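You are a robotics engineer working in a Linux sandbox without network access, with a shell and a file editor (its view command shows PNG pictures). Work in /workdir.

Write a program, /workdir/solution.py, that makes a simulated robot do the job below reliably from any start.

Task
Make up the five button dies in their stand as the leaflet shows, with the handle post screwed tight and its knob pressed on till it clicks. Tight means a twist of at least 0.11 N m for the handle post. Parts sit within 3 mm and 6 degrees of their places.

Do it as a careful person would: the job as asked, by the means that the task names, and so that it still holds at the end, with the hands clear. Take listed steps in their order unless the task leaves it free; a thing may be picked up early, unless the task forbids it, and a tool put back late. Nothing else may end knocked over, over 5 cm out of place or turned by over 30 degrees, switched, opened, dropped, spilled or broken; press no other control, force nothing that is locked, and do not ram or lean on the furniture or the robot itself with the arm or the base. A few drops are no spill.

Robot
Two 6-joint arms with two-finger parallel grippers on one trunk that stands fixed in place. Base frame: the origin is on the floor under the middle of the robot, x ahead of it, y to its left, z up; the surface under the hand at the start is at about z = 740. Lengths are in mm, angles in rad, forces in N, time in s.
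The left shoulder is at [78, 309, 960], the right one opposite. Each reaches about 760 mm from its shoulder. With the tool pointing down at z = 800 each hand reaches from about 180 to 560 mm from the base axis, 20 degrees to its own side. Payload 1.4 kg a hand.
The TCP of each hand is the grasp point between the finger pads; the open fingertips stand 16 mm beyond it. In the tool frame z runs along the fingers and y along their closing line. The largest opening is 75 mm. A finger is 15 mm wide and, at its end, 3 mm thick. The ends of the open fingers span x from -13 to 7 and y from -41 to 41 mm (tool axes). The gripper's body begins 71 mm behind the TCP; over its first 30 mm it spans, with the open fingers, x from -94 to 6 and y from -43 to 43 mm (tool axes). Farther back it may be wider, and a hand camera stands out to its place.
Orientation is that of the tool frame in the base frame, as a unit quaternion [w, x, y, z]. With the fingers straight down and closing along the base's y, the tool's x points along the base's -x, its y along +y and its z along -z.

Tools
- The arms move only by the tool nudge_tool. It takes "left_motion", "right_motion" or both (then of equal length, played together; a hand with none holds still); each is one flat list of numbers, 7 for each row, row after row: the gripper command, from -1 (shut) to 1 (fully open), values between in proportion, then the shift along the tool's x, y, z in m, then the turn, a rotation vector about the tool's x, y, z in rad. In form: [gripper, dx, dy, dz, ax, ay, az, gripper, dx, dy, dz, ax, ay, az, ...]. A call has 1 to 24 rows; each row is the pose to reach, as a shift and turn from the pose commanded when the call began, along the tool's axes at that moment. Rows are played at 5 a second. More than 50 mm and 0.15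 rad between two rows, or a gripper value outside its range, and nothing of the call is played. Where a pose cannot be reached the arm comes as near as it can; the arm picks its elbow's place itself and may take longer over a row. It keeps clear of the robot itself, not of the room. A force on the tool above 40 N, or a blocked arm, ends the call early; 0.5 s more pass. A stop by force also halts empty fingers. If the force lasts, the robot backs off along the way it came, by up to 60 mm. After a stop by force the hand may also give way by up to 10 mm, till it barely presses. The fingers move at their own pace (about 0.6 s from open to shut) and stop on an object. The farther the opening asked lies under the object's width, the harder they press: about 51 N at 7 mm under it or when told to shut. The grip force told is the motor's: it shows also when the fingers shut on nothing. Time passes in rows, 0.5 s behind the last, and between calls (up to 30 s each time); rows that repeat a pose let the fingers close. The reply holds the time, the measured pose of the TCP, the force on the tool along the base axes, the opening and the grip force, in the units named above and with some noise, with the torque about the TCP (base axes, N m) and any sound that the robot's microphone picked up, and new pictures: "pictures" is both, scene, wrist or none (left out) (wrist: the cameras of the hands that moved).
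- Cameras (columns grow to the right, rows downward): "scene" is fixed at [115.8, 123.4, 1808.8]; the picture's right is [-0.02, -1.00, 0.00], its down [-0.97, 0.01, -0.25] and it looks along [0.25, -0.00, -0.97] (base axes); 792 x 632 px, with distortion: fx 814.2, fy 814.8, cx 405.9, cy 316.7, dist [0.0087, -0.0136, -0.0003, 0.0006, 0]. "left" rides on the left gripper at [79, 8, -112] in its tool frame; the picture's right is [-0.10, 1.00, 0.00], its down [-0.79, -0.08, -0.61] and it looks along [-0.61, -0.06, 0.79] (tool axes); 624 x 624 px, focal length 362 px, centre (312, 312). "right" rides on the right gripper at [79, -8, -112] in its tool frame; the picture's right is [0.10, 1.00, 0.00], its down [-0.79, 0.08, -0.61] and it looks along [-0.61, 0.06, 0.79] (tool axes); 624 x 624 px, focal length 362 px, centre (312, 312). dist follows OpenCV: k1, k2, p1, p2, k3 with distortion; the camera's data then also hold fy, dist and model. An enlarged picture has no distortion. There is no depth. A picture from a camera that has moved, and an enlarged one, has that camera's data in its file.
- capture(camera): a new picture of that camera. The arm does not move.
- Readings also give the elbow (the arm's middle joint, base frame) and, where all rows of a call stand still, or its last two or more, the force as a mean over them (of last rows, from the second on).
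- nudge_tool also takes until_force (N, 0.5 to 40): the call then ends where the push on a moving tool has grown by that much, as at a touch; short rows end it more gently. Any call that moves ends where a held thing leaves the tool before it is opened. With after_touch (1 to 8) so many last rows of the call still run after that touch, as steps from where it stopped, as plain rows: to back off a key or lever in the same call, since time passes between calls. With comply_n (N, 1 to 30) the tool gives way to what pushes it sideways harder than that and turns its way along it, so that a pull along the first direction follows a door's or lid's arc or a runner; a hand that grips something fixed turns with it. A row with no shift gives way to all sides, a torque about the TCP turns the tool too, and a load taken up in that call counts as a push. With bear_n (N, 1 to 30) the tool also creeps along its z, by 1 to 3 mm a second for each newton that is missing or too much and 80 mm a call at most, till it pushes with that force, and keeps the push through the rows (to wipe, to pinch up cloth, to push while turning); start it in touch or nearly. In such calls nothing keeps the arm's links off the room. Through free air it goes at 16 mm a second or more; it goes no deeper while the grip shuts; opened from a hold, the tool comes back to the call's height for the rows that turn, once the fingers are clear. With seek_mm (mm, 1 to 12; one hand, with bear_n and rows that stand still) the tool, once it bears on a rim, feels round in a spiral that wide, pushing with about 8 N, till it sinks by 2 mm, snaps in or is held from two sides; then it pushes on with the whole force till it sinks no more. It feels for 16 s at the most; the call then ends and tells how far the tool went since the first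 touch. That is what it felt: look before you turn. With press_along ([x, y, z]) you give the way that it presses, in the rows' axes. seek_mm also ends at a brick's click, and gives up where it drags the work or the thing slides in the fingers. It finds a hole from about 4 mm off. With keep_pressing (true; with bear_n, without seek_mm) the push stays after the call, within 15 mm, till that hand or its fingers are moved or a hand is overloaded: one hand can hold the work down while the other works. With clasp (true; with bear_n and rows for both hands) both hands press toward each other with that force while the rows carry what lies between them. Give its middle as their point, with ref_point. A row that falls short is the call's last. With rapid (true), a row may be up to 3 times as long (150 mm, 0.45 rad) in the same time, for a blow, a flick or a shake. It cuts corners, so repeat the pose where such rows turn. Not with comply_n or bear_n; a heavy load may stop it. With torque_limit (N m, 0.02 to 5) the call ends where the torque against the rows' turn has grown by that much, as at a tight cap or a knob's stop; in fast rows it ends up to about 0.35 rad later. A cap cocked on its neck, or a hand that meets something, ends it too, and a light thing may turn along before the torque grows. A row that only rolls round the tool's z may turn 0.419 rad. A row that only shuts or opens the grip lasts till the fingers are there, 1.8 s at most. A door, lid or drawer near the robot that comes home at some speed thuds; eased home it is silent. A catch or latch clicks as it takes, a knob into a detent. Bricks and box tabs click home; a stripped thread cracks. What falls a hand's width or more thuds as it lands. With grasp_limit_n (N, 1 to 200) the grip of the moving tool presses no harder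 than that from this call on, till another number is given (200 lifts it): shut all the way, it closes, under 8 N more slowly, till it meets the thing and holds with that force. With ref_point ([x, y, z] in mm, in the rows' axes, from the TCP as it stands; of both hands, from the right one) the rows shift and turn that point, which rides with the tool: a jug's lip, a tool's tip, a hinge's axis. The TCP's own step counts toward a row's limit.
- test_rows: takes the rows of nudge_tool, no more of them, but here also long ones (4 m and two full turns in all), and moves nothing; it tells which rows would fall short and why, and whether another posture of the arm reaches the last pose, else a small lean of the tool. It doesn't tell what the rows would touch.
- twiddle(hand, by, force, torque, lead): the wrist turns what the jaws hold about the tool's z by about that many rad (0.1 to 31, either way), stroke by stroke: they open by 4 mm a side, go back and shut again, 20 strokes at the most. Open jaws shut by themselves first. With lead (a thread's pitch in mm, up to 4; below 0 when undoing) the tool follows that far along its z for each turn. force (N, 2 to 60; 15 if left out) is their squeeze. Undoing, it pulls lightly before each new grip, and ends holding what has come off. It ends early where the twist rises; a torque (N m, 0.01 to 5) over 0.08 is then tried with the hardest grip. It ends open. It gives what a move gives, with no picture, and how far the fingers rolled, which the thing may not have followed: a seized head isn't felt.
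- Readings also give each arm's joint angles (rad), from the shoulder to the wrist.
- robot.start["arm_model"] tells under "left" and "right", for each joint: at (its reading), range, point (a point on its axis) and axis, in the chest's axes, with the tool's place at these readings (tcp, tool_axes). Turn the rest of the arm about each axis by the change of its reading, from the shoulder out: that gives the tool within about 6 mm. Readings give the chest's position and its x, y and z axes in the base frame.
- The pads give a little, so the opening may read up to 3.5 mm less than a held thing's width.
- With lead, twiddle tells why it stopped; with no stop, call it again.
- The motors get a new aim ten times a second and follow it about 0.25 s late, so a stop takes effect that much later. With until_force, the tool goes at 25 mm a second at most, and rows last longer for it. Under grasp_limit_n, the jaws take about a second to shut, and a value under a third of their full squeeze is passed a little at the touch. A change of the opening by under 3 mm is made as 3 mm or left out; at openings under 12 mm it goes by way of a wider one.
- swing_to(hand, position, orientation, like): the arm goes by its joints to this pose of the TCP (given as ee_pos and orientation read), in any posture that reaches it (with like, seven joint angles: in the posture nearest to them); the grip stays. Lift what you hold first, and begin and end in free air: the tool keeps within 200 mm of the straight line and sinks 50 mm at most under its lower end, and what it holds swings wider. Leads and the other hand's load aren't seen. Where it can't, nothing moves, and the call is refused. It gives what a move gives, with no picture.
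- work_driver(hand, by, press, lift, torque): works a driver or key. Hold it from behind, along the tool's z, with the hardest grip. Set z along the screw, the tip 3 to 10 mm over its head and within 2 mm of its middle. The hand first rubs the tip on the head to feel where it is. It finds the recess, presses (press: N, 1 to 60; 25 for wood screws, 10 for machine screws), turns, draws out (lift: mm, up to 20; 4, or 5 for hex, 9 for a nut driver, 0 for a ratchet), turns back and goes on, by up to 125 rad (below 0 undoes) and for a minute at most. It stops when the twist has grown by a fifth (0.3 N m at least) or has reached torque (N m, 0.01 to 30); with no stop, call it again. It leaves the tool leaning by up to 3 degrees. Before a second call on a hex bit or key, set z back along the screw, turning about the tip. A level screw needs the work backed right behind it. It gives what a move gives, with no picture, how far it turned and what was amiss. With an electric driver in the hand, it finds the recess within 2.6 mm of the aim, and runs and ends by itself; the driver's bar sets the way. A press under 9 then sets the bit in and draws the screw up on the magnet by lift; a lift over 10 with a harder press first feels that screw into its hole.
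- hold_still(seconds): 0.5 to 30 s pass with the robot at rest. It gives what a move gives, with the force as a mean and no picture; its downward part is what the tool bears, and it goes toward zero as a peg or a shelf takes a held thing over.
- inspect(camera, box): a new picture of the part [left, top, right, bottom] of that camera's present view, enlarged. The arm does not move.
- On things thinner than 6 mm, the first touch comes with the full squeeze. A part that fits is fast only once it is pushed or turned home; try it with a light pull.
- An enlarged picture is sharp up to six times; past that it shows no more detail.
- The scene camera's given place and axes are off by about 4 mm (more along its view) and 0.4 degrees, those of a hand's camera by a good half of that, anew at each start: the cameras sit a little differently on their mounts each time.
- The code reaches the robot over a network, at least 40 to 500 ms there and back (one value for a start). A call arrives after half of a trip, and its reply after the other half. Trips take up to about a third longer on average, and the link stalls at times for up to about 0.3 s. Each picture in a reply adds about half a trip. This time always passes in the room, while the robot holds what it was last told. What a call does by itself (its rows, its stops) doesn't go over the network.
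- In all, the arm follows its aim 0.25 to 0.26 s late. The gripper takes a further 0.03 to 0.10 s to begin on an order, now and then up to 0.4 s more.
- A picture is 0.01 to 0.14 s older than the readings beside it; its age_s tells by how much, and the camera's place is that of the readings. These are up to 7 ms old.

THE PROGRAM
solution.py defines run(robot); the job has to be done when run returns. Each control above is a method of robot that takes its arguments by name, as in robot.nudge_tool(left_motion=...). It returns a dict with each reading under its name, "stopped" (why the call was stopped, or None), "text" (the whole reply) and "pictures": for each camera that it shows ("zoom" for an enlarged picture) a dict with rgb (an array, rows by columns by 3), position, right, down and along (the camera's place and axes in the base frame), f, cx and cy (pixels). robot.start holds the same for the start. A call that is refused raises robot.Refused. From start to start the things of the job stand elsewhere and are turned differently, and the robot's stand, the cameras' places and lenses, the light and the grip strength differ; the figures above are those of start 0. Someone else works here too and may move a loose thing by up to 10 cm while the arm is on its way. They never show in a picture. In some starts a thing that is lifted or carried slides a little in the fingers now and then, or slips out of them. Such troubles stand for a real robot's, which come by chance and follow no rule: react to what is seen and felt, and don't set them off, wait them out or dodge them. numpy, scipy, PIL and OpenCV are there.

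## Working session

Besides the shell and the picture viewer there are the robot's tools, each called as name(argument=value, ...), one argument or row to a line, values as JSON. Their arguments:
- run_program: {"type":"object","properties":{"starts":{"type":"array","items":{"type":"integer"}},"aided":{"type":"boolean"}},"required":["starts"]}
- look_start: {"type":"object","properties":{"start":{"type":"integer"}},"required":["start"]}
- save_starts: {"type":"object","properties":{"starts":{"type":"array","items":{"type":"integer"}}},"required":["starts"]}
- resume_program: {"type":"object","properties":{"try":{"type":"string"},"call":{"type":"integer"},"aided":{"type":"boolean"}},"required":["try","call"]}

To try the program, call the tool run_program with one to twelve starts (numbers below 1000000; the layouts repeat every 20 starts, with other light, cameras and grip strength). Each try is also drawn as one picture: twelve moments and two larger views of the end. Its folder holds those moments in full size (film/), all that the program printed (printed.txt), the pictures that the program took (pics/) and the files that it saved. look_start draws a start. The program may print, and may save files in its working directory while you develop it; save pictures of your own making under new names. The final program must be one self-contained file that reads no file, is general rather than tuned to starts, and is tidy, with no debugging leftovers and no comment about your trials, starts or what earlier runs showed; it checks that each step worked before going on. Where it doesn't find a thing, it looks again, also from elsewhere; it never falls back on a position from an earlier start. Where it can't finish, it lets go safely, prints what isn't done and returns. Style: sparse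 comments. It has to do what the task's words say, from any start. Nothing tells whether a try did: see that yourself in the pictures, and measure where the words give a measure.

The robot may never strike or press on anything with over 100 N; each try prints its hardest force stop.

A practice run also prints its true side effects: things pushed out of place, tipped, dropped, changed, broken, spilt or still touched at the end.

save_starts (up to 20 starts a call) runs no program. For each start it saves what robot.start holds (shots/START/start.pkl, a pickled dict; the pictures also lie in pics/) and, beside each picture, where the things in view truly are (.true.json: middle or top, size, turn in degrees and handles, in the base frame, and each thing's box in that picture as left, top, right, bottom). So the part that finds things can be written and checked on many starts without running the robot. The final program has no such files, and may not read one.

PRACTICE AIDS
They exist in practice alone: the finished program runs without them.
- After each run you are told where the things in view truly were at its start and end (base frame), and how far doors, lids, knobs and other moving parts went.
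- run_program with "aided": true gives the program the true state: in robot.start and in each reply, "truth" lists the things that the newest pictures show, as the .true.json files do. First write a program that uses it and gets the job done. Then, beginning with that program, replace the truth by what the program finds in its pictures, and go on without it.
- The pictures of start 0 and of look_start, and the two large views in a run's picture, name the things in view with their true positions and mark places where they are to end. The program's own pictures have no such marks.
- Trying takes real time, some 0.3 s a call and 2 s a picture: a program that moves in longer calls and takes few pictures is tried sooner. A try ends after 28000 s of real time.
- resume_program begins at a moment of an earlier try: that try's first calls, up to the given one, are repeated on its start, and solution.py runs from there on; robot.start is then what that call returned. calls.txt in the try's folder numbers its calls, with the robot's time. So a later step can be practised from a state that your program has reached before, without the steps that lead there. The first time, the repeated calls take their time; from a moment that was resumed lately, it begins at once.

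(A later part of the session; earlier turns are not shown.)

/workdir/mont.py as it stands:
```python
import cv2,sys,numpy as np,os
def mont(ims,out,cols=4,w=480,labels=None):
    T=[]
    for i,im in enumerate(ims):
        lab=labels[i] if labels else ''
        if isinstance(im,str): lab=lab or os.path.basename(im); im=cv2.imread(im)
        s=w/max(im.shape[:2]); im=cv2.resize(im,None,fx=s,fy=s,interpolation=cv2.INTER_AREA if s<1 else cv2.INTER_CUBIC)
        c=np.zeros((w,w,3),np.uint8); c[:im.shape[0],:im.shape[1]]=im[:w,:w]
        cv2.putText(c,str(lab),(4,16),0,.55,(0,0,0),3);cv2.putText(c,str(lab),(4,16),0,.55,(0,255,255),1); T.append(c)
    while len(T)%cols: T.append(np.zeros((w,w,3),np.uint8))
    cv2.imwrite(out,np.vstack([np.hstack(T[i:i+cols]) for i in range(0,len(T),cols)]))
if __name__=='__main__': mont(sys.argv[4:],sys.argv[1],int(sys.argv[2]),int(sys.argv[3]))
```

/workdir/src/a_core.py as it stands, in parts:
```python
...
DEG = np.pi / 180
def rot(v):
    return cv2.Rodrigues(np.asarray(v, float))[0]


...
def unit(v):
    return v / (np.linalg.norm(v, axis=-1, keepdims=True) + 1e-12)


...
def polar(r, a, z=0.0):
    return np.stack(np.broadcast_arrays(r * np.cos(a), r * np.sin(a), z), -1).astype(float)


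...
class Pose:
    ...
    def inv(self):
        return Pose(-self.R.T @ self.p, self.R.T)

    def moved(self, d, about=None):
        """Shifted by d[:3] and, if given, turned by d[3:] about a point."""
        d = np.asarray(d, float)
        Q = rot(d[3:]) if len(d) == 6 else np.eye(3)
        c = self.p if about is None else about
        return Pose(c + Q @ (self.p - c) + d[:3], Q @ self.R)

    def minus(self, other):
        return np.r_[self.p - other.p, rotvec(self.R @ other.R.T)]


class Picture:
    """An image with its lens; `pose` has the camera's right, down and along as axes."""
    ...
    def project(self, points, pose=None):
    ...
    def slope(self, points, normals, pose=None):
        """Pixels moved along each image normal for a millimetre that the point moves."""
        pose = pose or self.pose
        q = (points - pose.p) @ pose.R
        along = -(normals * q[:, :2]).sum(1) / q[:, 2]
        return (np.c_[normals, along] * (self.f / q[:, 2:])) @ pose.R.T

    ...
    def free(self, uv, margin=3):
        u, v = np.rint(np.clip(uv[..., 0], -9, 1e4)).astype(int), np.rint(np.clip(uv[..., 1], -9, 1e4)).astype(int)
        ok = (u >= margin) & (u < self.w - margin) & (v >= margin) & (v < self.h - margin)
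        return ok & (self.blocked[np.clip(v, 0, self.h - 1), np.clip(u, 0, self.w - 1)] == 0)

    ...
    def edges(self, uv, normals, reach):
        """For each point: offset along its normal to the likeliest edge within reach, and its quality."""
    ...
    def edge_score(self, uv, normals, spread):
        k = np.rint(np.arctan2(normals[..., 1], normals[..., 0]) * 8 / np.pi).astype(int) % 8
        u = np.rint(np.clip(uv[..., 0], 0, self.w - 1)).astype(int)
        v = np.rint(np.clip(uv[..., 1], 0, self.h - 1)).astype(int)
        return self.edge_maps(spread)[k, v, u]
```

View /workdir/v/a.png

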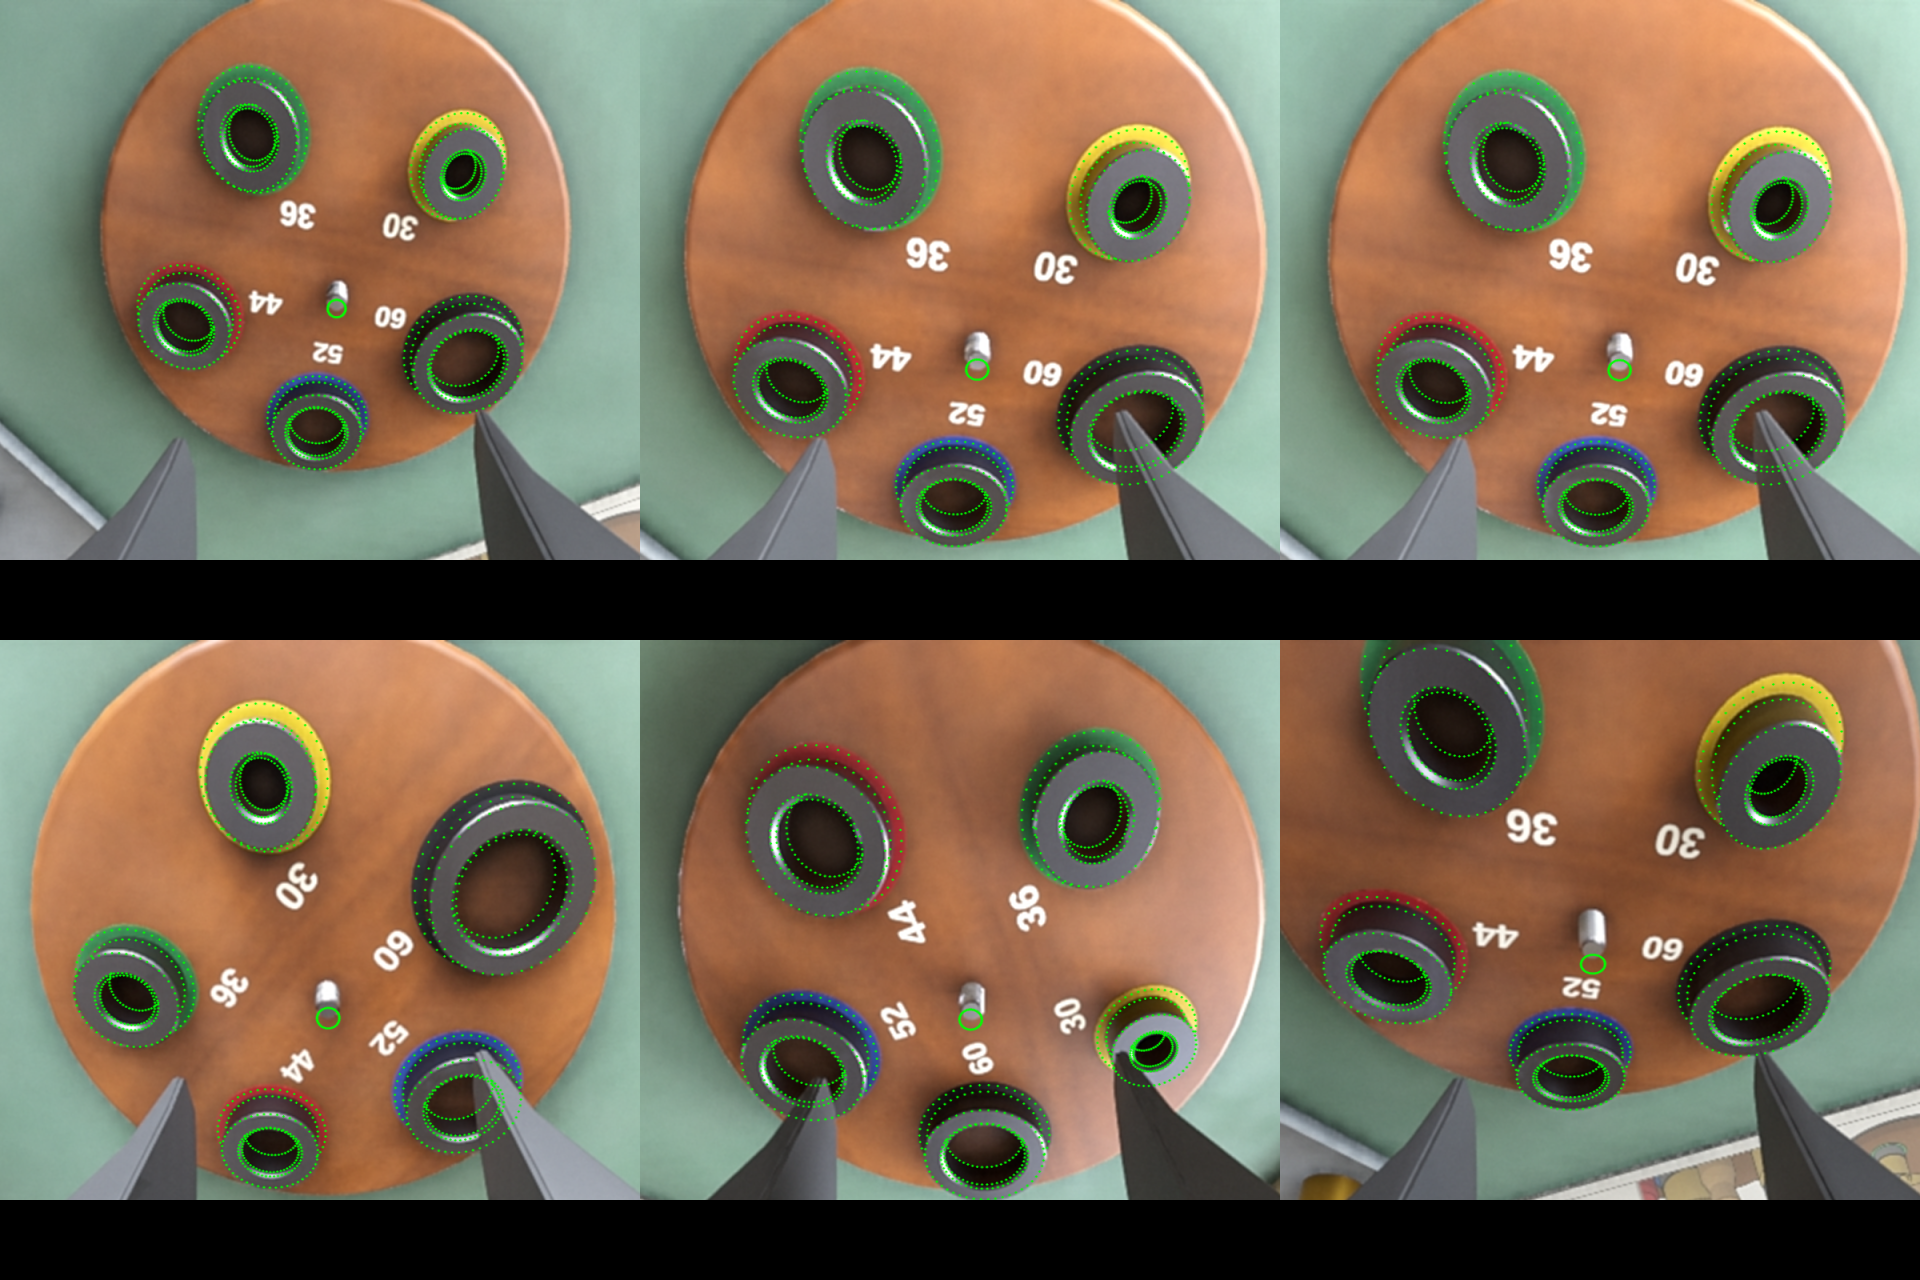

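```bash
cd /workdir; cat > solution.py <<'E'
import numpy as np, pickle, os
from scipy.spatial.transform import Rotation as Rot
def rv(v): return Rot.from_rotvec(v).as_matrix()
def ori(yaw,pitch): return rv([0,0,np.radians(yaw)])@rv([0,-np.radians(pitch),0])@np.diag([-1.,1,-1])
def meas(r,s):
    q=r[s+'_orientation']; return np.array(r[s+'_ee_pos'],float),Rot.from_quat([q[1],q[2],q[3],q[0]]).as_matrix()
LOG=[]
def run(robot):
    T={t['name']:np.array(t['centre']) for t in robot.start['truth']}
    cmd={s:meas(robot.start,s) for s in('left','right')}
    def go(s,p,R,g=1,pic='none',step=30,**k):
        p0,R0=cmd[s]
        d=R0.T@(np.array(p)-p0); w=Rot.from_matrix(R0.T@R).as_rotvec()
        n=int(max(1,np.ceil(np.linalg.norm(d)/step),np.ceil(np.linalg.norm(w)/.12)))
        rows=[]
        for i in range(1,n+1): rows+=[g,*(d*i/n/1000),*(w*i/n)]
        rows+=rows[-7:]*2
        r=robot.nudge_tool(**{s+'_motion':[float(x) for x in rows]},pictures=pic,**k)
        cmd[s]=(np.array(p,float),R)
        if r['stopped'] or len(r['text'].split('\n'))>24: print(r['text'])
        LOG.append(dict(s=s,p=np.array(p,float),R=R,r=r,zooms=[]))
        return r
    def zoom(s,P,half,tag):
        c=LOG[-1]['r']['pictures'][s]; d=P-c['position']; z=d@c['along']
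        u=312+361.5*(d@c['right'])/z; v=312+361.5*(d@c['down'])/z
        if not(20<u<600 and 20<v<420): return
        h=max(52,half*361.5/z+25); u=np.clip(u,h,624-h); v=np.clip(v,h,624-h)
        r=robot.inspect(camera=s,box=[int(u-h),int(v-h),int(u+h),int(v+h)])
        LOG[-1]['zooms'].append((tag,r['pictures']['zoom']))
    S=T['die stand']
    for yaw,pitch,z,back in [(-25,0,850,-20),(-85,10,830,0),(35,10,830,0),(-40,35,830,30)]:
        d=np.array([np.cos(np.radians(yaw)),np.sin(np.radians(yaw)),0])
        go('left',np.r_[S[:2],z]-back*d,ori(yaw,pitch),pic='wrist')
        for a in range(5):
            an=np.radians(32-72*a); zoom('left',S+[65*np.cos(an),65*np.sin(an),10],30,'s%d'%a)
        zoom('left',S+[0,0,10],15,'stud')
    go('left',[330,300,900],ori(0,10))
    for p,yaw,pitch in [([400,450,840],0,15),([430,430,830],30,40),([400,450,850],-50,35)]:
        go('left',p,ori(yaw,pitch),pic='wrist')
        for n,P in T.items():
            if P[1]>300: zoom('left',P,28,n)
    go('left',[300,450,950],ori(0,0))
    T['post']=np.array([466,-181,794.]);T['knob']=np.array([279,-248,760.])
    for p,yaw,pitch in [([360,-178,900],0,10),([370,-200,850],10,42),([340,-130,840],65,40)]:
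        go('right',p,ori(yaw,pitch),pic='wrist')
        for n,P in T.items():
            if P[1]<0: zoom('right',P,55 if n=='post' else 28,n)
    pickle.dump(LOG,open('log.pkl','wb'))
E
```

```text
(no output)
```

run_program(
  starts=[0],
  aided=true,
)

```text
start 0: the program ran to its end; ended at 69 s after 69 calls; force stops 0; side effects: none; picture: runs/005_start0/film.png
truly, at the start (base frame, mm): die stand middle [375.0, 142.0, 759.0], turned -130.0 degrees; smallest anvil middle [302.0, 375.0, 758.0], turned -90.0 degrees; smallest brass sleeve middle [285.0, -100.0, 759.0], turned -92.0 degrees; yellow plunger middle [464.0, -255.0, 762.0], turned -92.0 degrees; small anvil middle [377.0, -104.0, 758.0], turned -92.0 degrees; small brass sleeve middle [393.0, 449.0, 759.0], turned -90.0 degrees; green plunger middle [485.0, 524.0, 762.0], turned -90.0 degrees; medium anvil middle [394.0, 375.0, 758.0], turned -90.0 degrees; medium brass sleeve middle [469.0, -107.0, 759.0], turned -92.0 degrees; red plunger middle [393.0, 523.0, 762.0], turned -90.0 degrees; large anvil middle [372.0, -252.0, 758.0], turned -92.0 degrees; large brass sleeve middle [301.0, 449.0, 759.0], turned -90.0 degrees; blue plunger middle [374.0, -178.0, 762.0], turned -92.0 degrees; largest anvil middle [485.0, 450.0, 758.0], turned -90.0 degrees; largest brass sleeve middle [282.0, -174.0, 759.0], turned -92.0 degrees; black plunger middle [486.0, 376.0, 762.0], turned -90.0 degrees
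truly, at the end (base frame, mm): die stand middle [375.0, 142.0, 759.0], turned -130.0 degrees; smallest anvil middle [302.0, 375.0, 758.0], turned -90.0 degrees; smallest brass sleeve middle [285.0, -100.0, 759.0], turned -92.0 degrees; small anvil middle [377.0, -104.0, 758.0], turned -92.0 degrees; small brass sleeve middle [393.0, 449.0, 759.0], turned -90.0 degrees; green plunger middle [485.0, 524.0, 762.0], turned -90.0 degrees; medium anvil middle [394.0, 375.0, 758.0], turned -90.0 degrees; medium brass sleeve middle [469.0, -107.0, 759.0], turned -92.0 degrees; red plunger middle [393.0, 523.0, 762.0], turned -90.0 degrees; large anvil middle [372.0, -252.0, 758.0], turned -92.0 degrees; large brass sleeve middle [301.0, 449.0, 759.0], turned -90.0 degrees; blue plunger middle [374.0, -178.0, 762.0], turned -92.0 degrees; largest anvil middle [485.0, 450.0, 758.0], turned -90.0 degrees; largest brass sleeve middle [282.0, -174.0, 759.0], turned -92.0 degrees; black plunger middle [486.0, 376.0, 762.0], turned -90.0 degrees; handle post middle [466.0, -181.0, 794.0], turned -92.0 degrees
```

```bash
cd /workdir; python3 -c "
import pickle
from mont import mont
L=pickle.load(open('runs/005_start0/log.pkl','rb'))
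for i,l in enumerate(L): print(i,l['s'],[t for t,_ in l['zooms']])
Z=[(i,t,z['rgb'][:,:,::-1]) for i,l in enumerate(L) for t,z in l['zooms'] if i in (6,10,11)]
mont([z for _,_,z in Z],'v/a.png',5,390,[f'{i} {t}' for i,t,_ in Z])
"
```

```text
0 left ['s0', 's1', 's2', 's3', 's4', 'stud']
1 left ['s0', 's1', 's2', 's3', 's4', 'stud']
2 left ['s0', 's1', 's2', 's3', 's4', 'stud']
3 left ['s0', 's1', 's2', 's3', 's4', 'stud']
4 left []
5 left ['small brass sleeve', 'green plunger', 'medium anvil', 'red plunger', 'largest anvil', 'black plunger']
6 left ['small brass sleeve', 'green plunger', 'red plunger', 'largest anvil', 'black plunger']
7 left ['smallest anvil', 'small brass sleeve', 'green plunger', 'medium anvil', 'largest anvil', 'black plunger']
8 left []
9 right ['yellow plunger', 'small anvil', 'medium brass sleeve', 'large anvil', 'blue plunger', 'post']
10 right ['yellow plunger', 'small anvil', 'medium brass sleeve', 'large anvil', 'blue plunger', 'post']
11 right ['smallest brass sleeve', 'small anvil', 'medium brass sleeve', 'blue plunger']
```

View /workdir/v/a.png

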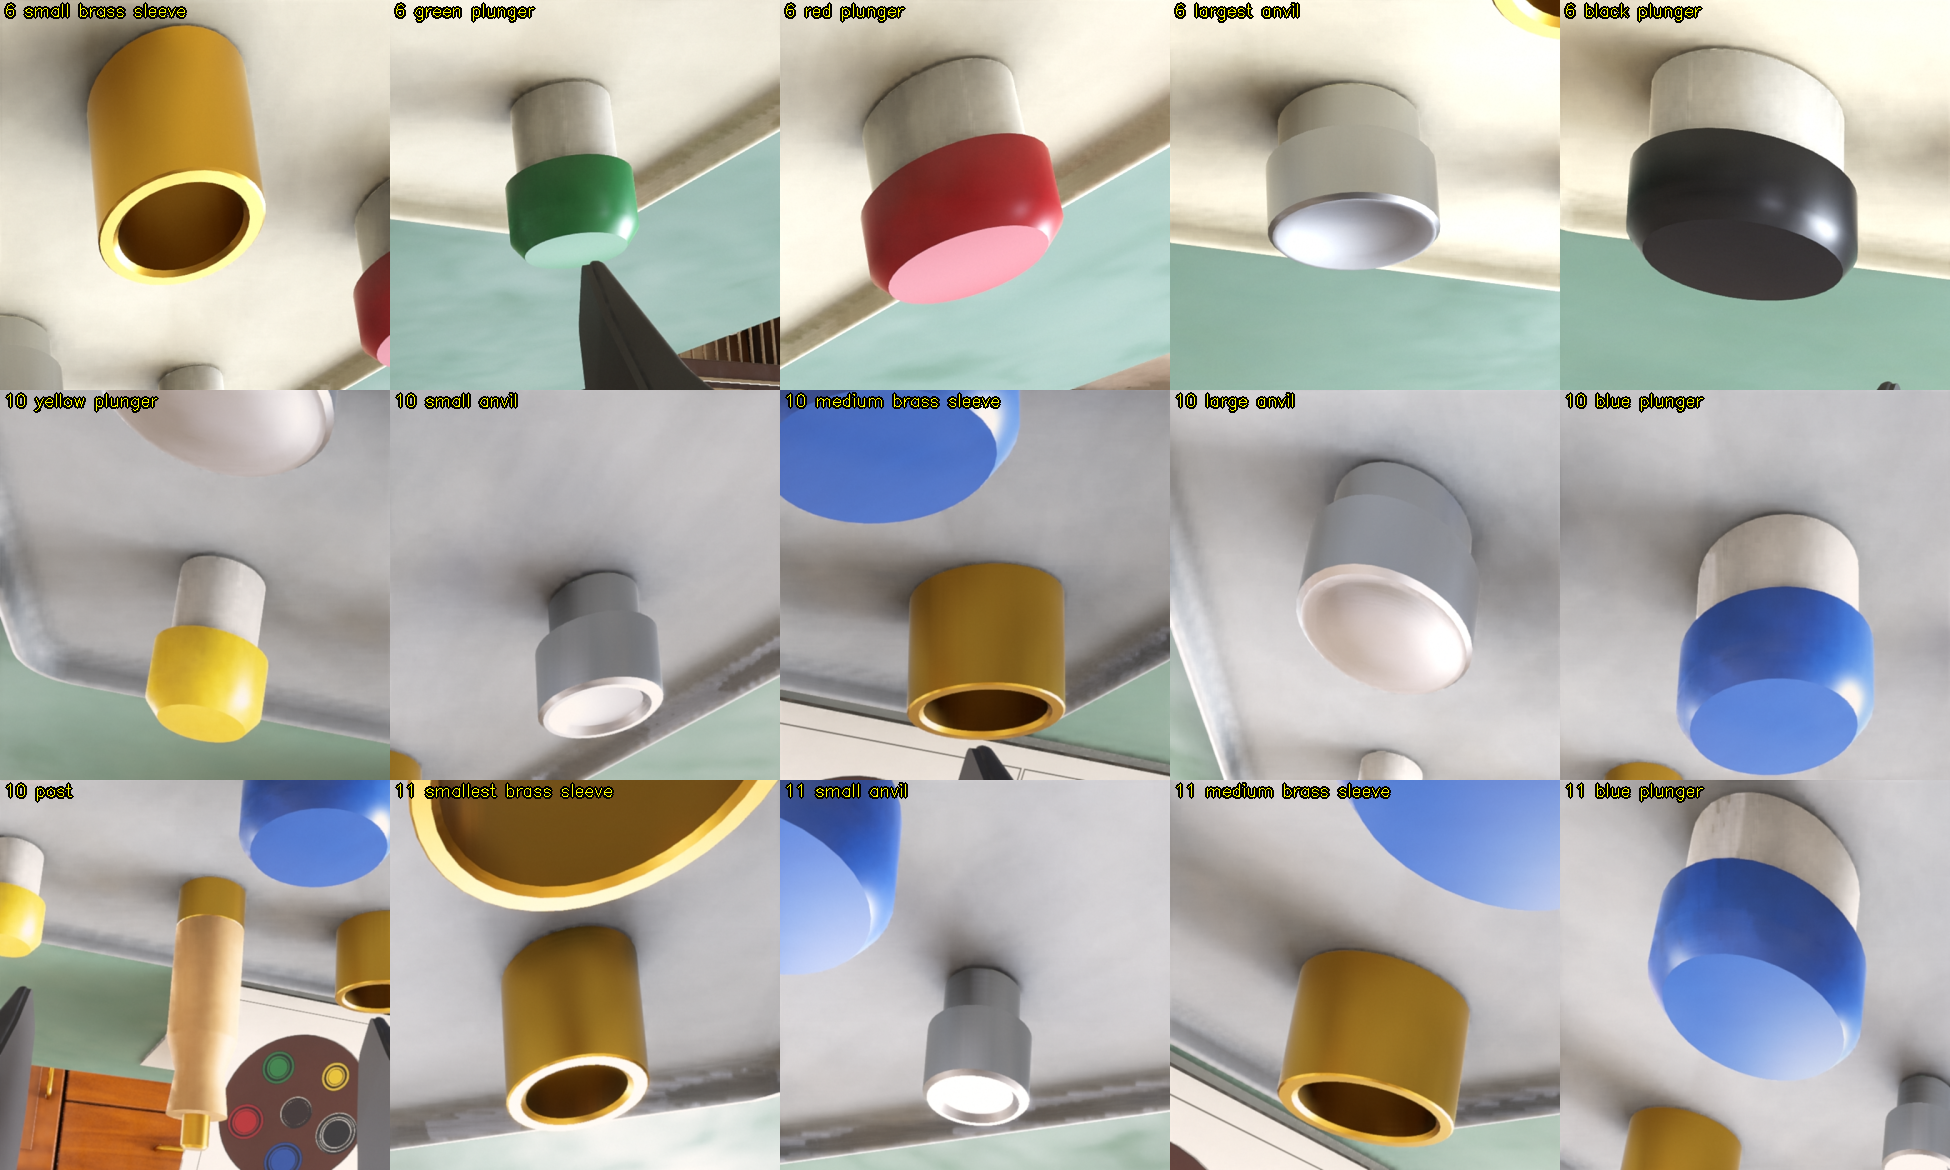

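```bash
cd /workdir; cat > src/b_shapes.py <<'E'


class Solid:
    """A turned solid. Rows of the profile: radius, height, and whether that circle shows as a line."""

    def __init__(self, profile, bore=0.0, at=(0, 0, 0)):
        self.profile = np.array(profile, float)
        self.at = np.array(at, float)
        r, z = self.profile[:, 0], self.profile[:, 1]
        self.radius, self.height = r.max(), z.max()
        self.faces = unit(np.c_[np.diff(z), -np.diff(r)])
        self.tubes = np.array([(bore, min(r[i], r[i + 1]), z[i], z[i + 1])
                               for i in range(len(r) - 1) if z[i + 1] > z[i] + 0.3])

    def lines(self, eye, spacing):
        """Points and tangents of the outline and creases as seen from `eye`."""
        eye = eye - self.at
        rho, phi = np.hypot(eye[0], eye[1]) + 1e-6, np.arctan2(eye[1], eye[0])
        r, z, marked = self.profile.T
        count = np.where(r > 0, np.clip(2 * np.pi * r / spacing, 12, 150), 0).astype(int)
        i = np.repeat(np.arange(len(r)), count)
        a = (np.arange(len(i)) - np.repeat(np.cumsum(count) - count, count)) * 2 * np.pi / count[i]
        toward = np.c_[rho * np.cos(a - phi) - r[i], eye[2] - z[i]]
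        below = (self.faces[np.maximum(i - 1, 0)] * toward).sum(1) > 0
        above = (self.faces[np.minimum(i, len(r) - 2)] * toward).sum(1) > 0
        keep = (below != above) | (below & (marked[i] > 0))
        points, tangents = [polar(r[i], a, z[i])[keep]], [polar(1.0, a + np.pi / 2)[keep]]
        for k, (nr, nz) in enumerate(self.faces):
            c = (r[k] - nz * (eye[2] - z[k]) / nr) / rho if nr > 0.05 else 2.0
            if abs(c) < 1:
                n = int(np.hypot(r[k + 1] - r[k], z[k + 1] - z[k]) * rho / np.linalg.norm(eye) / spacing + 0.5)
                for side in (1, -1) if n else ():
                    ends = polar(r[k:k + 2], phi + side * np.arccos(c), z[k:k + 2])
                    points.append(ends[0] + np.outer((np.arange(n) + 0.5) / n, ends[1] - ends[0]))
                    tangents.append(np.tile(unit(ends[1] - ends[0]), (n, 1)))
        return np.concatenate(points) + self.at, np.concatenate(tangents)

    def hides(self, points, eye, grow=-0.35):
        p = points - self.at
        d = eye - points
        d[:, 2] = np.where(np.abs(d[:, 2]) < 1e-6, 1e-6, d[:, 2])
        inner, outer, z0, z1 = self.tubes.T
        ta = np.clip((z0 - grow - p[:, 2:]) / d[:, 2:], 0, 1)
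        tb = np.clip((z1 + grow - p[:, 2:]) / d[:, 2:], 0, 1)
        t0, t1 = np.minimum(ta, tb), np.maximum(ta, tb)
        A, B, C = (d[:, :2] ** 2).sum(1)[:, None] + 1e-9, (d[:, :2] * p[:, :2]).sum(1)[:, None], (p[:, :2] ** 2).sum(1)[:, None]
        near, first, last = (A * t * t + 2 * B * t + C for t in (np.clip(-B / A, t0, t1), t0, t1))
        outside_bore = (np.maximum(first, last) > (inner - grow) ** 2) | (inner == 0)
        return ((t1 > t0) & (near < (outer + grow) ** 2) & outside_bore).any(1)
E
cat > cal2.py <<'E'
import pickle,sys,json
exec(open('src/a_core.py').read()); exec(open('src/b_shapes.py').read())
from mont import mont
np.set_printoptions(suppress=True,linewidth=200,precision=2)
par=dict(R=65.,top=24.,sock=38.,ring=8.,od=4.8,cham=-1.4,bore=-2.7,cd=1.2,oc=.5,studr=3.7,studz=38.,disc=97.,dc=2.5,dcz=2.5,
 D0=38.1,D1=33.02,D2=27.94,D3=22.86,D4=19.05,
 a_stem=-3.,a_z=13.,a_c=1.,a_cz=1.,a_h=28.,a_in=2.,
 s_od=4.,s_c=.5,s_h=30.,s_in=1.5,s_b=.5,s_cz=1.,
 p_b=0.,p_z=20.,p_r=3.,p_z2=32.,p_t=-.5,p_h=37.,
 h_f=12.5,h_fz=14.,h_r=13.,h_z1=64.,h_r2=9.,h_z2=78.,h_r3=11.,h_z3=88.,h_p=5.,h_h=100.)
def shapes(p):
    S={}
    st=[Solid([(0,0,0),(p['disc'],0,0),(p['disc'],p['top']-p['dcz'],0),(p['disc']-p['dc'],p['top'],0),(0,p['top'],0)]),
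        Solid([(p['studr'],p['top'],0),(p['studr'],p['studz'],1),(0,p['studz'],0)])]
    for i in range(5):
        r=p['D%d'%i]/2
        st.append(Solid([(r+p['ring'],p['top'],1),(r+p['od'],p['top'],1),(r+p['od'],p['sock']-p['oc'],0),(r+p['od']-p['oc'],p['sock'],1),(r+p['cham'],p['sock'],1),(r+p['bore'],p['sock']-p['cd'],1),(r+p['bore'],p['top'],0)],bore=r+p['bore'],at=polar(p['R'],-i*72*DEG)))
        S['a%d'%i]=[Solid([(0,0,0),(r+p['a_stem'],0,1),(r+p['a_stem'],p['a_z'],0),(r,p['a_z'],1),(r,p['a_h']-p['a_cz'],1),(r-p['a_c'],p['a_h'],1),(r-p['a_in'],p['a_h'],i>2),(0,p['a_h'],0)])]
        S['s%d'%i]=[Solid([(r+p['s_b'],0,0),(r+p['s_od'],0,1),(r+p['s_od'],p['s_h']-p['s_c'],1),(r+p['s_od']-p['s_c'],p['s_h'],0),(r+p['s_in'],p['s_h'],1),(r+p['s_b'],p['s_h']-p['s_cz'],1),(r+p['s_b'],0,0)],bore=r+p['s_b'])]
        S['p%d'%i]=[Solid([(0,0,0),(r+p['p_b'],0,1),(r+p['p_b'],p['p_z'],0),(r+p['p_r'],p['p_z'],1),(r+p['p_r'],p['p_z2'],0),(r+p['p_t'],p['p_h'],1),(0,p['p_h'],0)])]
    S['stand']=st
    S['post']=[Solid([(0,0,0),(p['h_f'],0,1),(p['h_f'],p['h_fz'],0),(p['h_r'],p['h_fz']+.01,1),(p['h_r'],p['h_z1'],0),(p['h_r2'],p['h_z2'],0),(p['h_r3'],p['h_z3'],1),(p['h_p'],p['h_z3'],1),(p['h_p'],p['h_h']-1,0),(p['h_p']-1,p['h_h'],1),(0,p['h_h'],0)])]
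    return S
def key(n):
    w=n.split()
    if w[-1]=='stand': return 'stand'
    if w[-1]=='post': return 'post'
    if w[-1]=='plunger': return 'p%d'%['black','blue','red','green','yellow'].index(w[0])
    return w[-1][0]+str(['largest','large','medium','small','smallest'].index(w[0]))
def feats(pic,cam,S,poses,px=6):
    out=[]
    for k,ps in poses.items():
        q=(ps.p-cam.p)@cam.R
        if q[2]<30: continue
        eye=ps.inv()(cam.p)
        for j,s in enumerate(S[k]):
            P,T=s.lines(eye,px*q[2]/pic.f); W=ps(P); uv=pic.project(W,cam); ok=pic.free(uv)&((W-cam.p)@cam.R[:,2]>30)
            if not ok.any(): continue
            W,uv,T,P=W[ok],uv[ok],T[ok],P[ok]; h=np.zeros(len(W),bool)
            for k2,p2 in poses.items():
                if np.linalg.norm(p2.p-ps.p)<150:
                    iv=p2.inv()
                    for s2 in S[k2]: h|=s2.hides(iv(W),iv(cam.p))
            t=unit(pic.project(W+.1*T@ps.R.T,cam)-uv)
            if (~h).any(): out.append((k,j,W[~h],uv[~h],np.c_[t[:,1],-t[:,0]][~h],P[~h]))
    return out
def draw(pic,cam,S,poses,s=1):
    im=cv2.resize(pic.rgb[:,:,::-1].astype(np.uint8),None,fx=s,fy=s,interpolation=cv2.INTER_CUBIC)
    for f in feats(pic,cam,S,poses):
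        for u in f[3]: cv2.circle(im,tuple(np.rint(((u+.5)*s-.5)*16).astype(int)),20,(255,0,255),-1,cv2.LINE_AA,4)
    return im
def coarse(pic,cam,S,poses,W=60):
    F=feats(pic,cam,S,poses); P,uv,n=[np.concatenate([f[i] for f in F])[::2] for i in (2,3,4)]; c=uv.mean(0)
    g=np.stack(np.meshgrid(*[np.arange(-W,W+1,3)]*2),-1).reshape(-1,2); best=(-1,)
    for a in np.arange(-6,7,2)*DEG:
      for s in (.94,.97,1,1.03,1.06):
        Q=rot([0,0,a])[:2,:2]; u=(uv-c)@Q.T*s+c
        sc=pic.edge_score(u[None]+g[:,None],(n@Q.T)[None],3).mean(1); i=sc.argmax()
        if sc[i]>best[0]: best=(sc[i],u+g[i])
    u=best[1]
    for it in range(4):
        r=(u-pic.project(P,cam)).T.ravel(); N=np.repeat(np.eye(2),len(P),0); PP=np.r_[P,P]; G=pic.slope(PP,N,cam)
        J=-np.c_[G,np.cross(PP-cam.p,G)]; cam=cam.moved(np.linalg.solve(J.T@J+np.diag([1]*3+[1e4]*3),J.T@r))
    return cam
def refine(pic,cam,S,poses,reaches=(10,8,6,4,3,2,2)):
    for w in reaches:
        F=feats(pic,cam,S,poses); P,uv,n=[np.concatenate([f[i] for f in F]) for i in (2,3,4)]
        r,q=pic.edges(uv,n,w); G=pic.slope(P,n,cam); J=-np.c_[G,np.cross(P-cam.p,G)]; d=np.zeros(6)
        for k in range(5):
            W=q/(1+((r-J@d)/(w/3))**2); d=np.linalg.solve(J.T@(J*W[:,None])+np.diag([.01]*3+[100]*3),J.T@(W*r))
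        cam=cam.moved(d)
    return cam,np.average(np.abs(r-J@d),weights=W),q.mean()
def truth_poses(things):
    poses={}
    for t in things:
        k=key(t['name']); poses[k]=Pose(t['centre'][:2]+[t['foot_top_z'][0]],rot([0,0,(t['yaw']+162)*DEG]) if k=='stand' else None)
    return poses
if __name__=='__main__':
    L=pickle.load(open('runs/005_start0/log.pkl','rb'))
    poses=truth_poses(json.load(open('shots/0/pics/000_scene.true.json'))['things']); poses['post']=Pose([466,-181,744]); p0=dict(poses)
    S=shapes(par); V=[]
    for l in L:
        if l['s'] not in l['r']['pictures']: continue
        pic=Picture(l['r']['pictures'][l['s']])
        mask=np.zeros((624,624),np.uint8)
        for poly in ([(200,250),(228,250),(230,470),(30,470)],[(388,245),(420,245),(600,440),(405,440)],[(0,420),(624,420),(624,624),(0,624)]): cv2.fillPoly(mask,[np.array(poly)],1)
        pic.blocked=mask
        cam=coarse(pic,pic.pose,S,poses); cam,e,q=refine(pic,cam,S,poses); d=cam.minus(pic.pose); print(d[:3],d[3:]/DEG,round(e,2),round(q,2))
        Z=[]
        for t,z in l['zooms']:
            zp=Picture(z); s=zp.f/pic.f; M=np.array([[s,0,zp.centre[0]-s*pic.centre[0]],[0,s,zp.centre[1]-s*pic.centre[1]]]); zp.blocked=cv2.warpAffine(mask,M,(624,624)); zp.tag=t; Z.append(zp)
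        V.append([cam,[pic]+Z])
    names=list(par); ks=[k for k in poses if k!='stand']; n0=len(names); n1=n0+2*len(ks); N=n1+6*len(V); par0=dict(par)
    sig=np.array([.02 if n in('top','a_h','s_h','p_h','h_h','disc') else .05 if n[0]=='D' else 2 for n in names]); sig[names.index('top')]=1.
    for it,wmm in enumerate([2,2,1.5,1.5,1,1,.7,.7,.5,.5,.4,.4]):
        S=shapes(par); dS=[]
        for n in names:
            p=dict(par); p[n]+=1e-3; dS.append(shapes(p))
        H=np.zeros((N,N)); b=np.zeros(N); E=[]
        for vi,(cam,pics) in enumerate(V):
            for pic in pics:
                for k,j,W,uv,n,P in feats(pic,cam,S,poses):
                    s=S[k][j]; w=max(2,wmm*pic.f/np.linalg.norm(W[0]-cam.p))
                    r,q=pic.edges(uv,n,w); G=pic.slope(W,n,cam); J=np.zeros((len(r),N))
                    J[:,n1+6*vi:n1+6*vi+6]=-np.c_[G,np.cross(W-cam.p,G)]
                    if k!='stand': J[:,n0+2*ks.index(k):n0+2*ks.index(k)+2]=G[:,:2]
                    Q=P-s.at; rz=np.c_[np.hypot(Q[:,0],Q[:,1]),Q[:,2]]; A=s.profile[:-1,:2]; B=np.diff(s.profile[:,:2],axis=0)
                    t=np.clip(((rz[:,None]-A)*B).sum(2)/((B*B).sum(1)+1e-12),0,1); seg=np.linalg.norm(A+t[...,None]*B-rz[:,None],axis=2).argmin(1); t=t[np.arange(len(t)),seg][:,None]
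                    Gl=G@poses[k].R; gr=(Gl[:,:2]*Q[:,:2]).sum(1)/rz[:,0]
                    for m,d in enumerate(dS):
                        dp=(d[k][j].profile-s.profile)[:,:2]*1e3; da=(d[k][j].at-s.at)*1e3
                        if dp.any() or da.any():
                            x=dp[seg]*(1-t)+dp[seg+1]*t; J[:,m]=x[:,0]*gr+x[:,1]*Gl[:,2]+Gl@da
                    wt=q/(1+(r/(w/3))**2)*.2; H+=J.T@(J*wt[:,None]); b+=J.T@(wt*r); E.append(np.average(np.abs(r),weights=wt+1e-9))
        pr=np.r_[1/sig**2,np.full(2*len(ks),1/.35**2),np.full(6*len(V),1e-3)]
        x0=np.r_[[par0[n]-par[n] for n in names],np.concatenate([(p0[k].p-poses[k].p)[:2] for k in ks]),np.zeros(6*len(V))]
        d=np.linalg.solve(H+np.diag(pr),b+pr*x0)
        for m,n in enumerate(names): par[n]+=d[m]
        for m,k in enumerate(ks): poses[k]=poses[k].moved(np.r_[d[n0+2*m:n0+2*m+2],0])
        for vi in range(len(V)): V[vi][0]=V[vi][0].moved(d[n1+6*vi:n1+6*vi+6])
        print(it,np.mean(E).round(3),np.abs(d[:n0]).max().round(2))
    print({k:round(float(v),2) for k,v in par.items()}); S=shapes(par)
    sel=[(0,1),(0,5),(3,3),(3,6),(5,1),(5,3),(5,4),(8,2),(8,4),(8,6),(7,6),(8,3)]
    mont([draw(V[a][1][b],V[a][0],S,poses) for a,b in sel],'v/a.png',4,490)
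    pickle.dump((par,V,poses),open('cal2.pkl','wb'))
E
time python3 cal2.py
```

```text
bash:  1353 Killed                     python3 cal2.py

real	2m25.347s
user	0m26.307s
sys	1m6.702s
```

View /workdir/v/a.png

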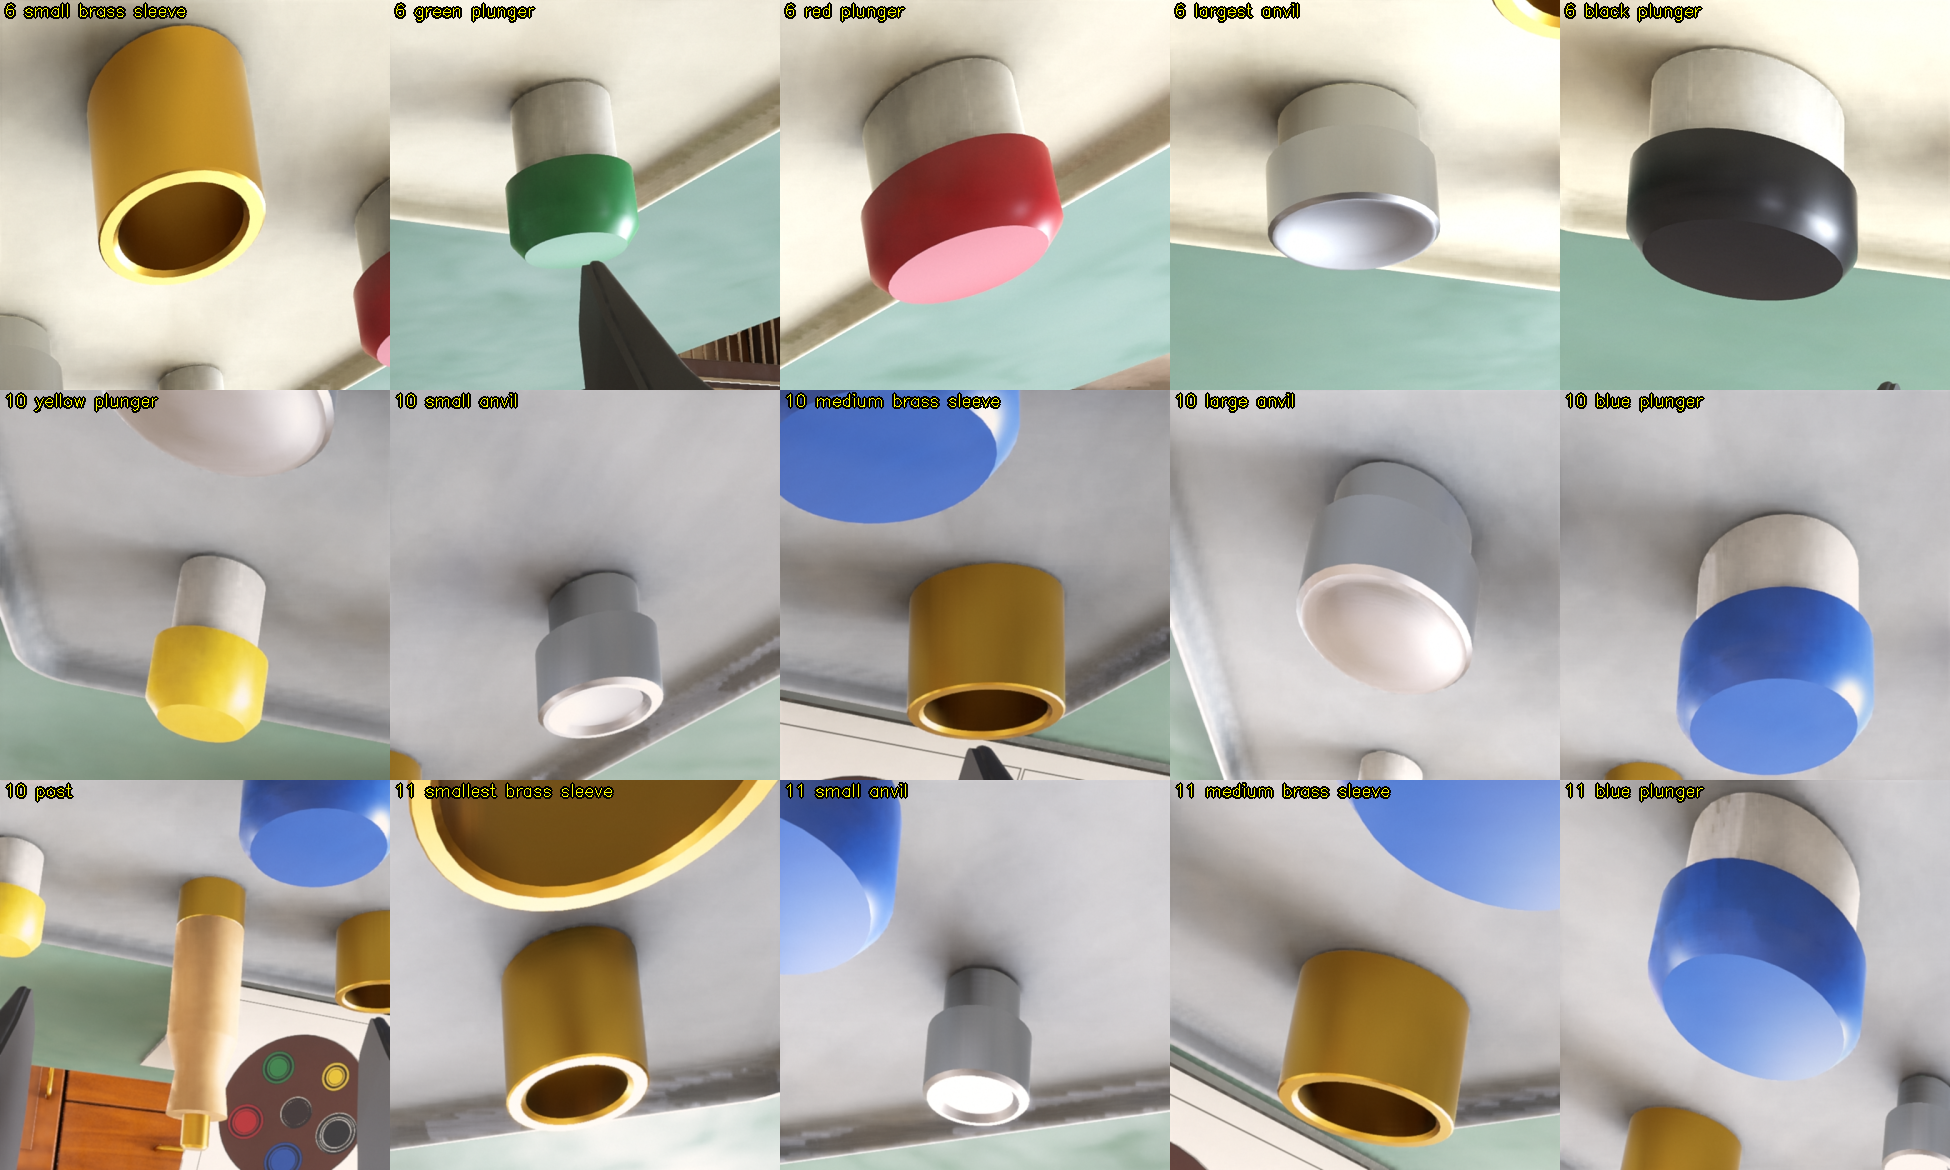

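```bash
cd /workdir; free -m; cat /sys/fs/cgroup/memory.max 2>/dev/null; python3 - <<'E'
s=open('cal2.py').read()
s=s.replace("E.append(np.average(np.abs(r),weights=wt+1e-9))","E.append(np.average(np.abs(r),weights=wt+1e-9))\n                pic.cache={}")
s=s.replace("V.append([cam,[pic]+Z])","V.append([cam,[pic]+Z]); pic.cache={}")
s=s.replace("pickle.dump((par,V,poses),open('cal2.pkl','wb'))","pickle.dump(par,open('cal2.pkl','wb'))")
open('cal2.py','w').write(s)
E
export OPENBLAS_NUM_THREADS=1; time python3 cal2.py
```

```text
               total        used        free      shared  buff/cache   available
Mem:            3984         265        3810          13          65        3718
Swap:              0           0           0
[-5.17  1.65  1.05] [ 0.33 -2.42 -0.73] 0.5 0.85
[1.86 2.65 4.21] [-0.1  -1.55 -0.79] 0.5 0.86
[-8.48 -0.3   0.69] [ 0.19 -2.07 -0.99] 0.54 0.84
[-3.97  3.23  2.32] [ 0.54 -2.16 -0.38] 0.45 0.81
[-4.65  0.75  1.29] [ 0.85 -1.34 -0.28] 0.41 0.81
[-6.76  0.83  2.39] [ 0.42 -1.08 -0.14] 0.43 0.79
[-1.63  4.52  1.58] [ 0.75 -1.51 -0.56] 0.44 0.75
[ 3.37 -1.78  1.31] [-1.36  2.64 -0.32] 0.44 0.78
[ 1.46 -4.66 -1.63] [-1.44  2.86  0.47] 0.44 0.73
[ 1.06 -6.31 -2.84] [-1.44  2.47 -0.2 ] 0.51 0.8
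0 1.896 3.39
1 0.89 0.61
2 0.744 0.3
3 0.739 0.3
4 0.665 0.53
5 0.663 0.13
6 0.599 0.64
7 0.581 0.66
8 0.527 0.92
9 0.519 0.66
10 0.49 0.24
11 0.49 0.12
{'R': 64.16, 'top': 24.1, 'sock': 37.44, 'ring': 8.58, 'od': 5.02, 'cham': -1.67, 'bore': -2.68, 'cd': 0.63, 'oc': -0.01, 'studr': 3.78, 'studz': 37.07, 'disc': 97.0, 'dc': 2.26, 'dcz': 2.24, 'D0': 37.99, 'D1': 33.01, 'D2': 27.98, 'D3': 23.0, 'D4': 19.02, 'a_stem': -3.01, 'a_z': 11.85, 'a_c': 0.98, 'a_cz': 1.09, 'a_h': 28.0, 'a_in': 0.99, 's_od': 4.18, 's_c': 0.53, 's_h': 29.97, 's_in': 1.35, 's_b': 0.36, 's_cz': 1.17, 'p_b': -0.03, 'p_z': 19.95, 'p_r': 3.01, 'p_z2': 32.98, 'p_t': 0.01, 'p_h': 36.99, 'h_f': 12.8, 'h_fz': 15.15, 'h_r': 13.08, 'h_z1': 63.89, 'h_r2': 9.92, 'h_z2': 77.78, 'h_r3': 11.13, 'h_z3': 88.2, 'h_p': 4.99, 'h_h': 100.0}
real	0m33.045s
user	0m31.713s
sys	0m1.272s
```

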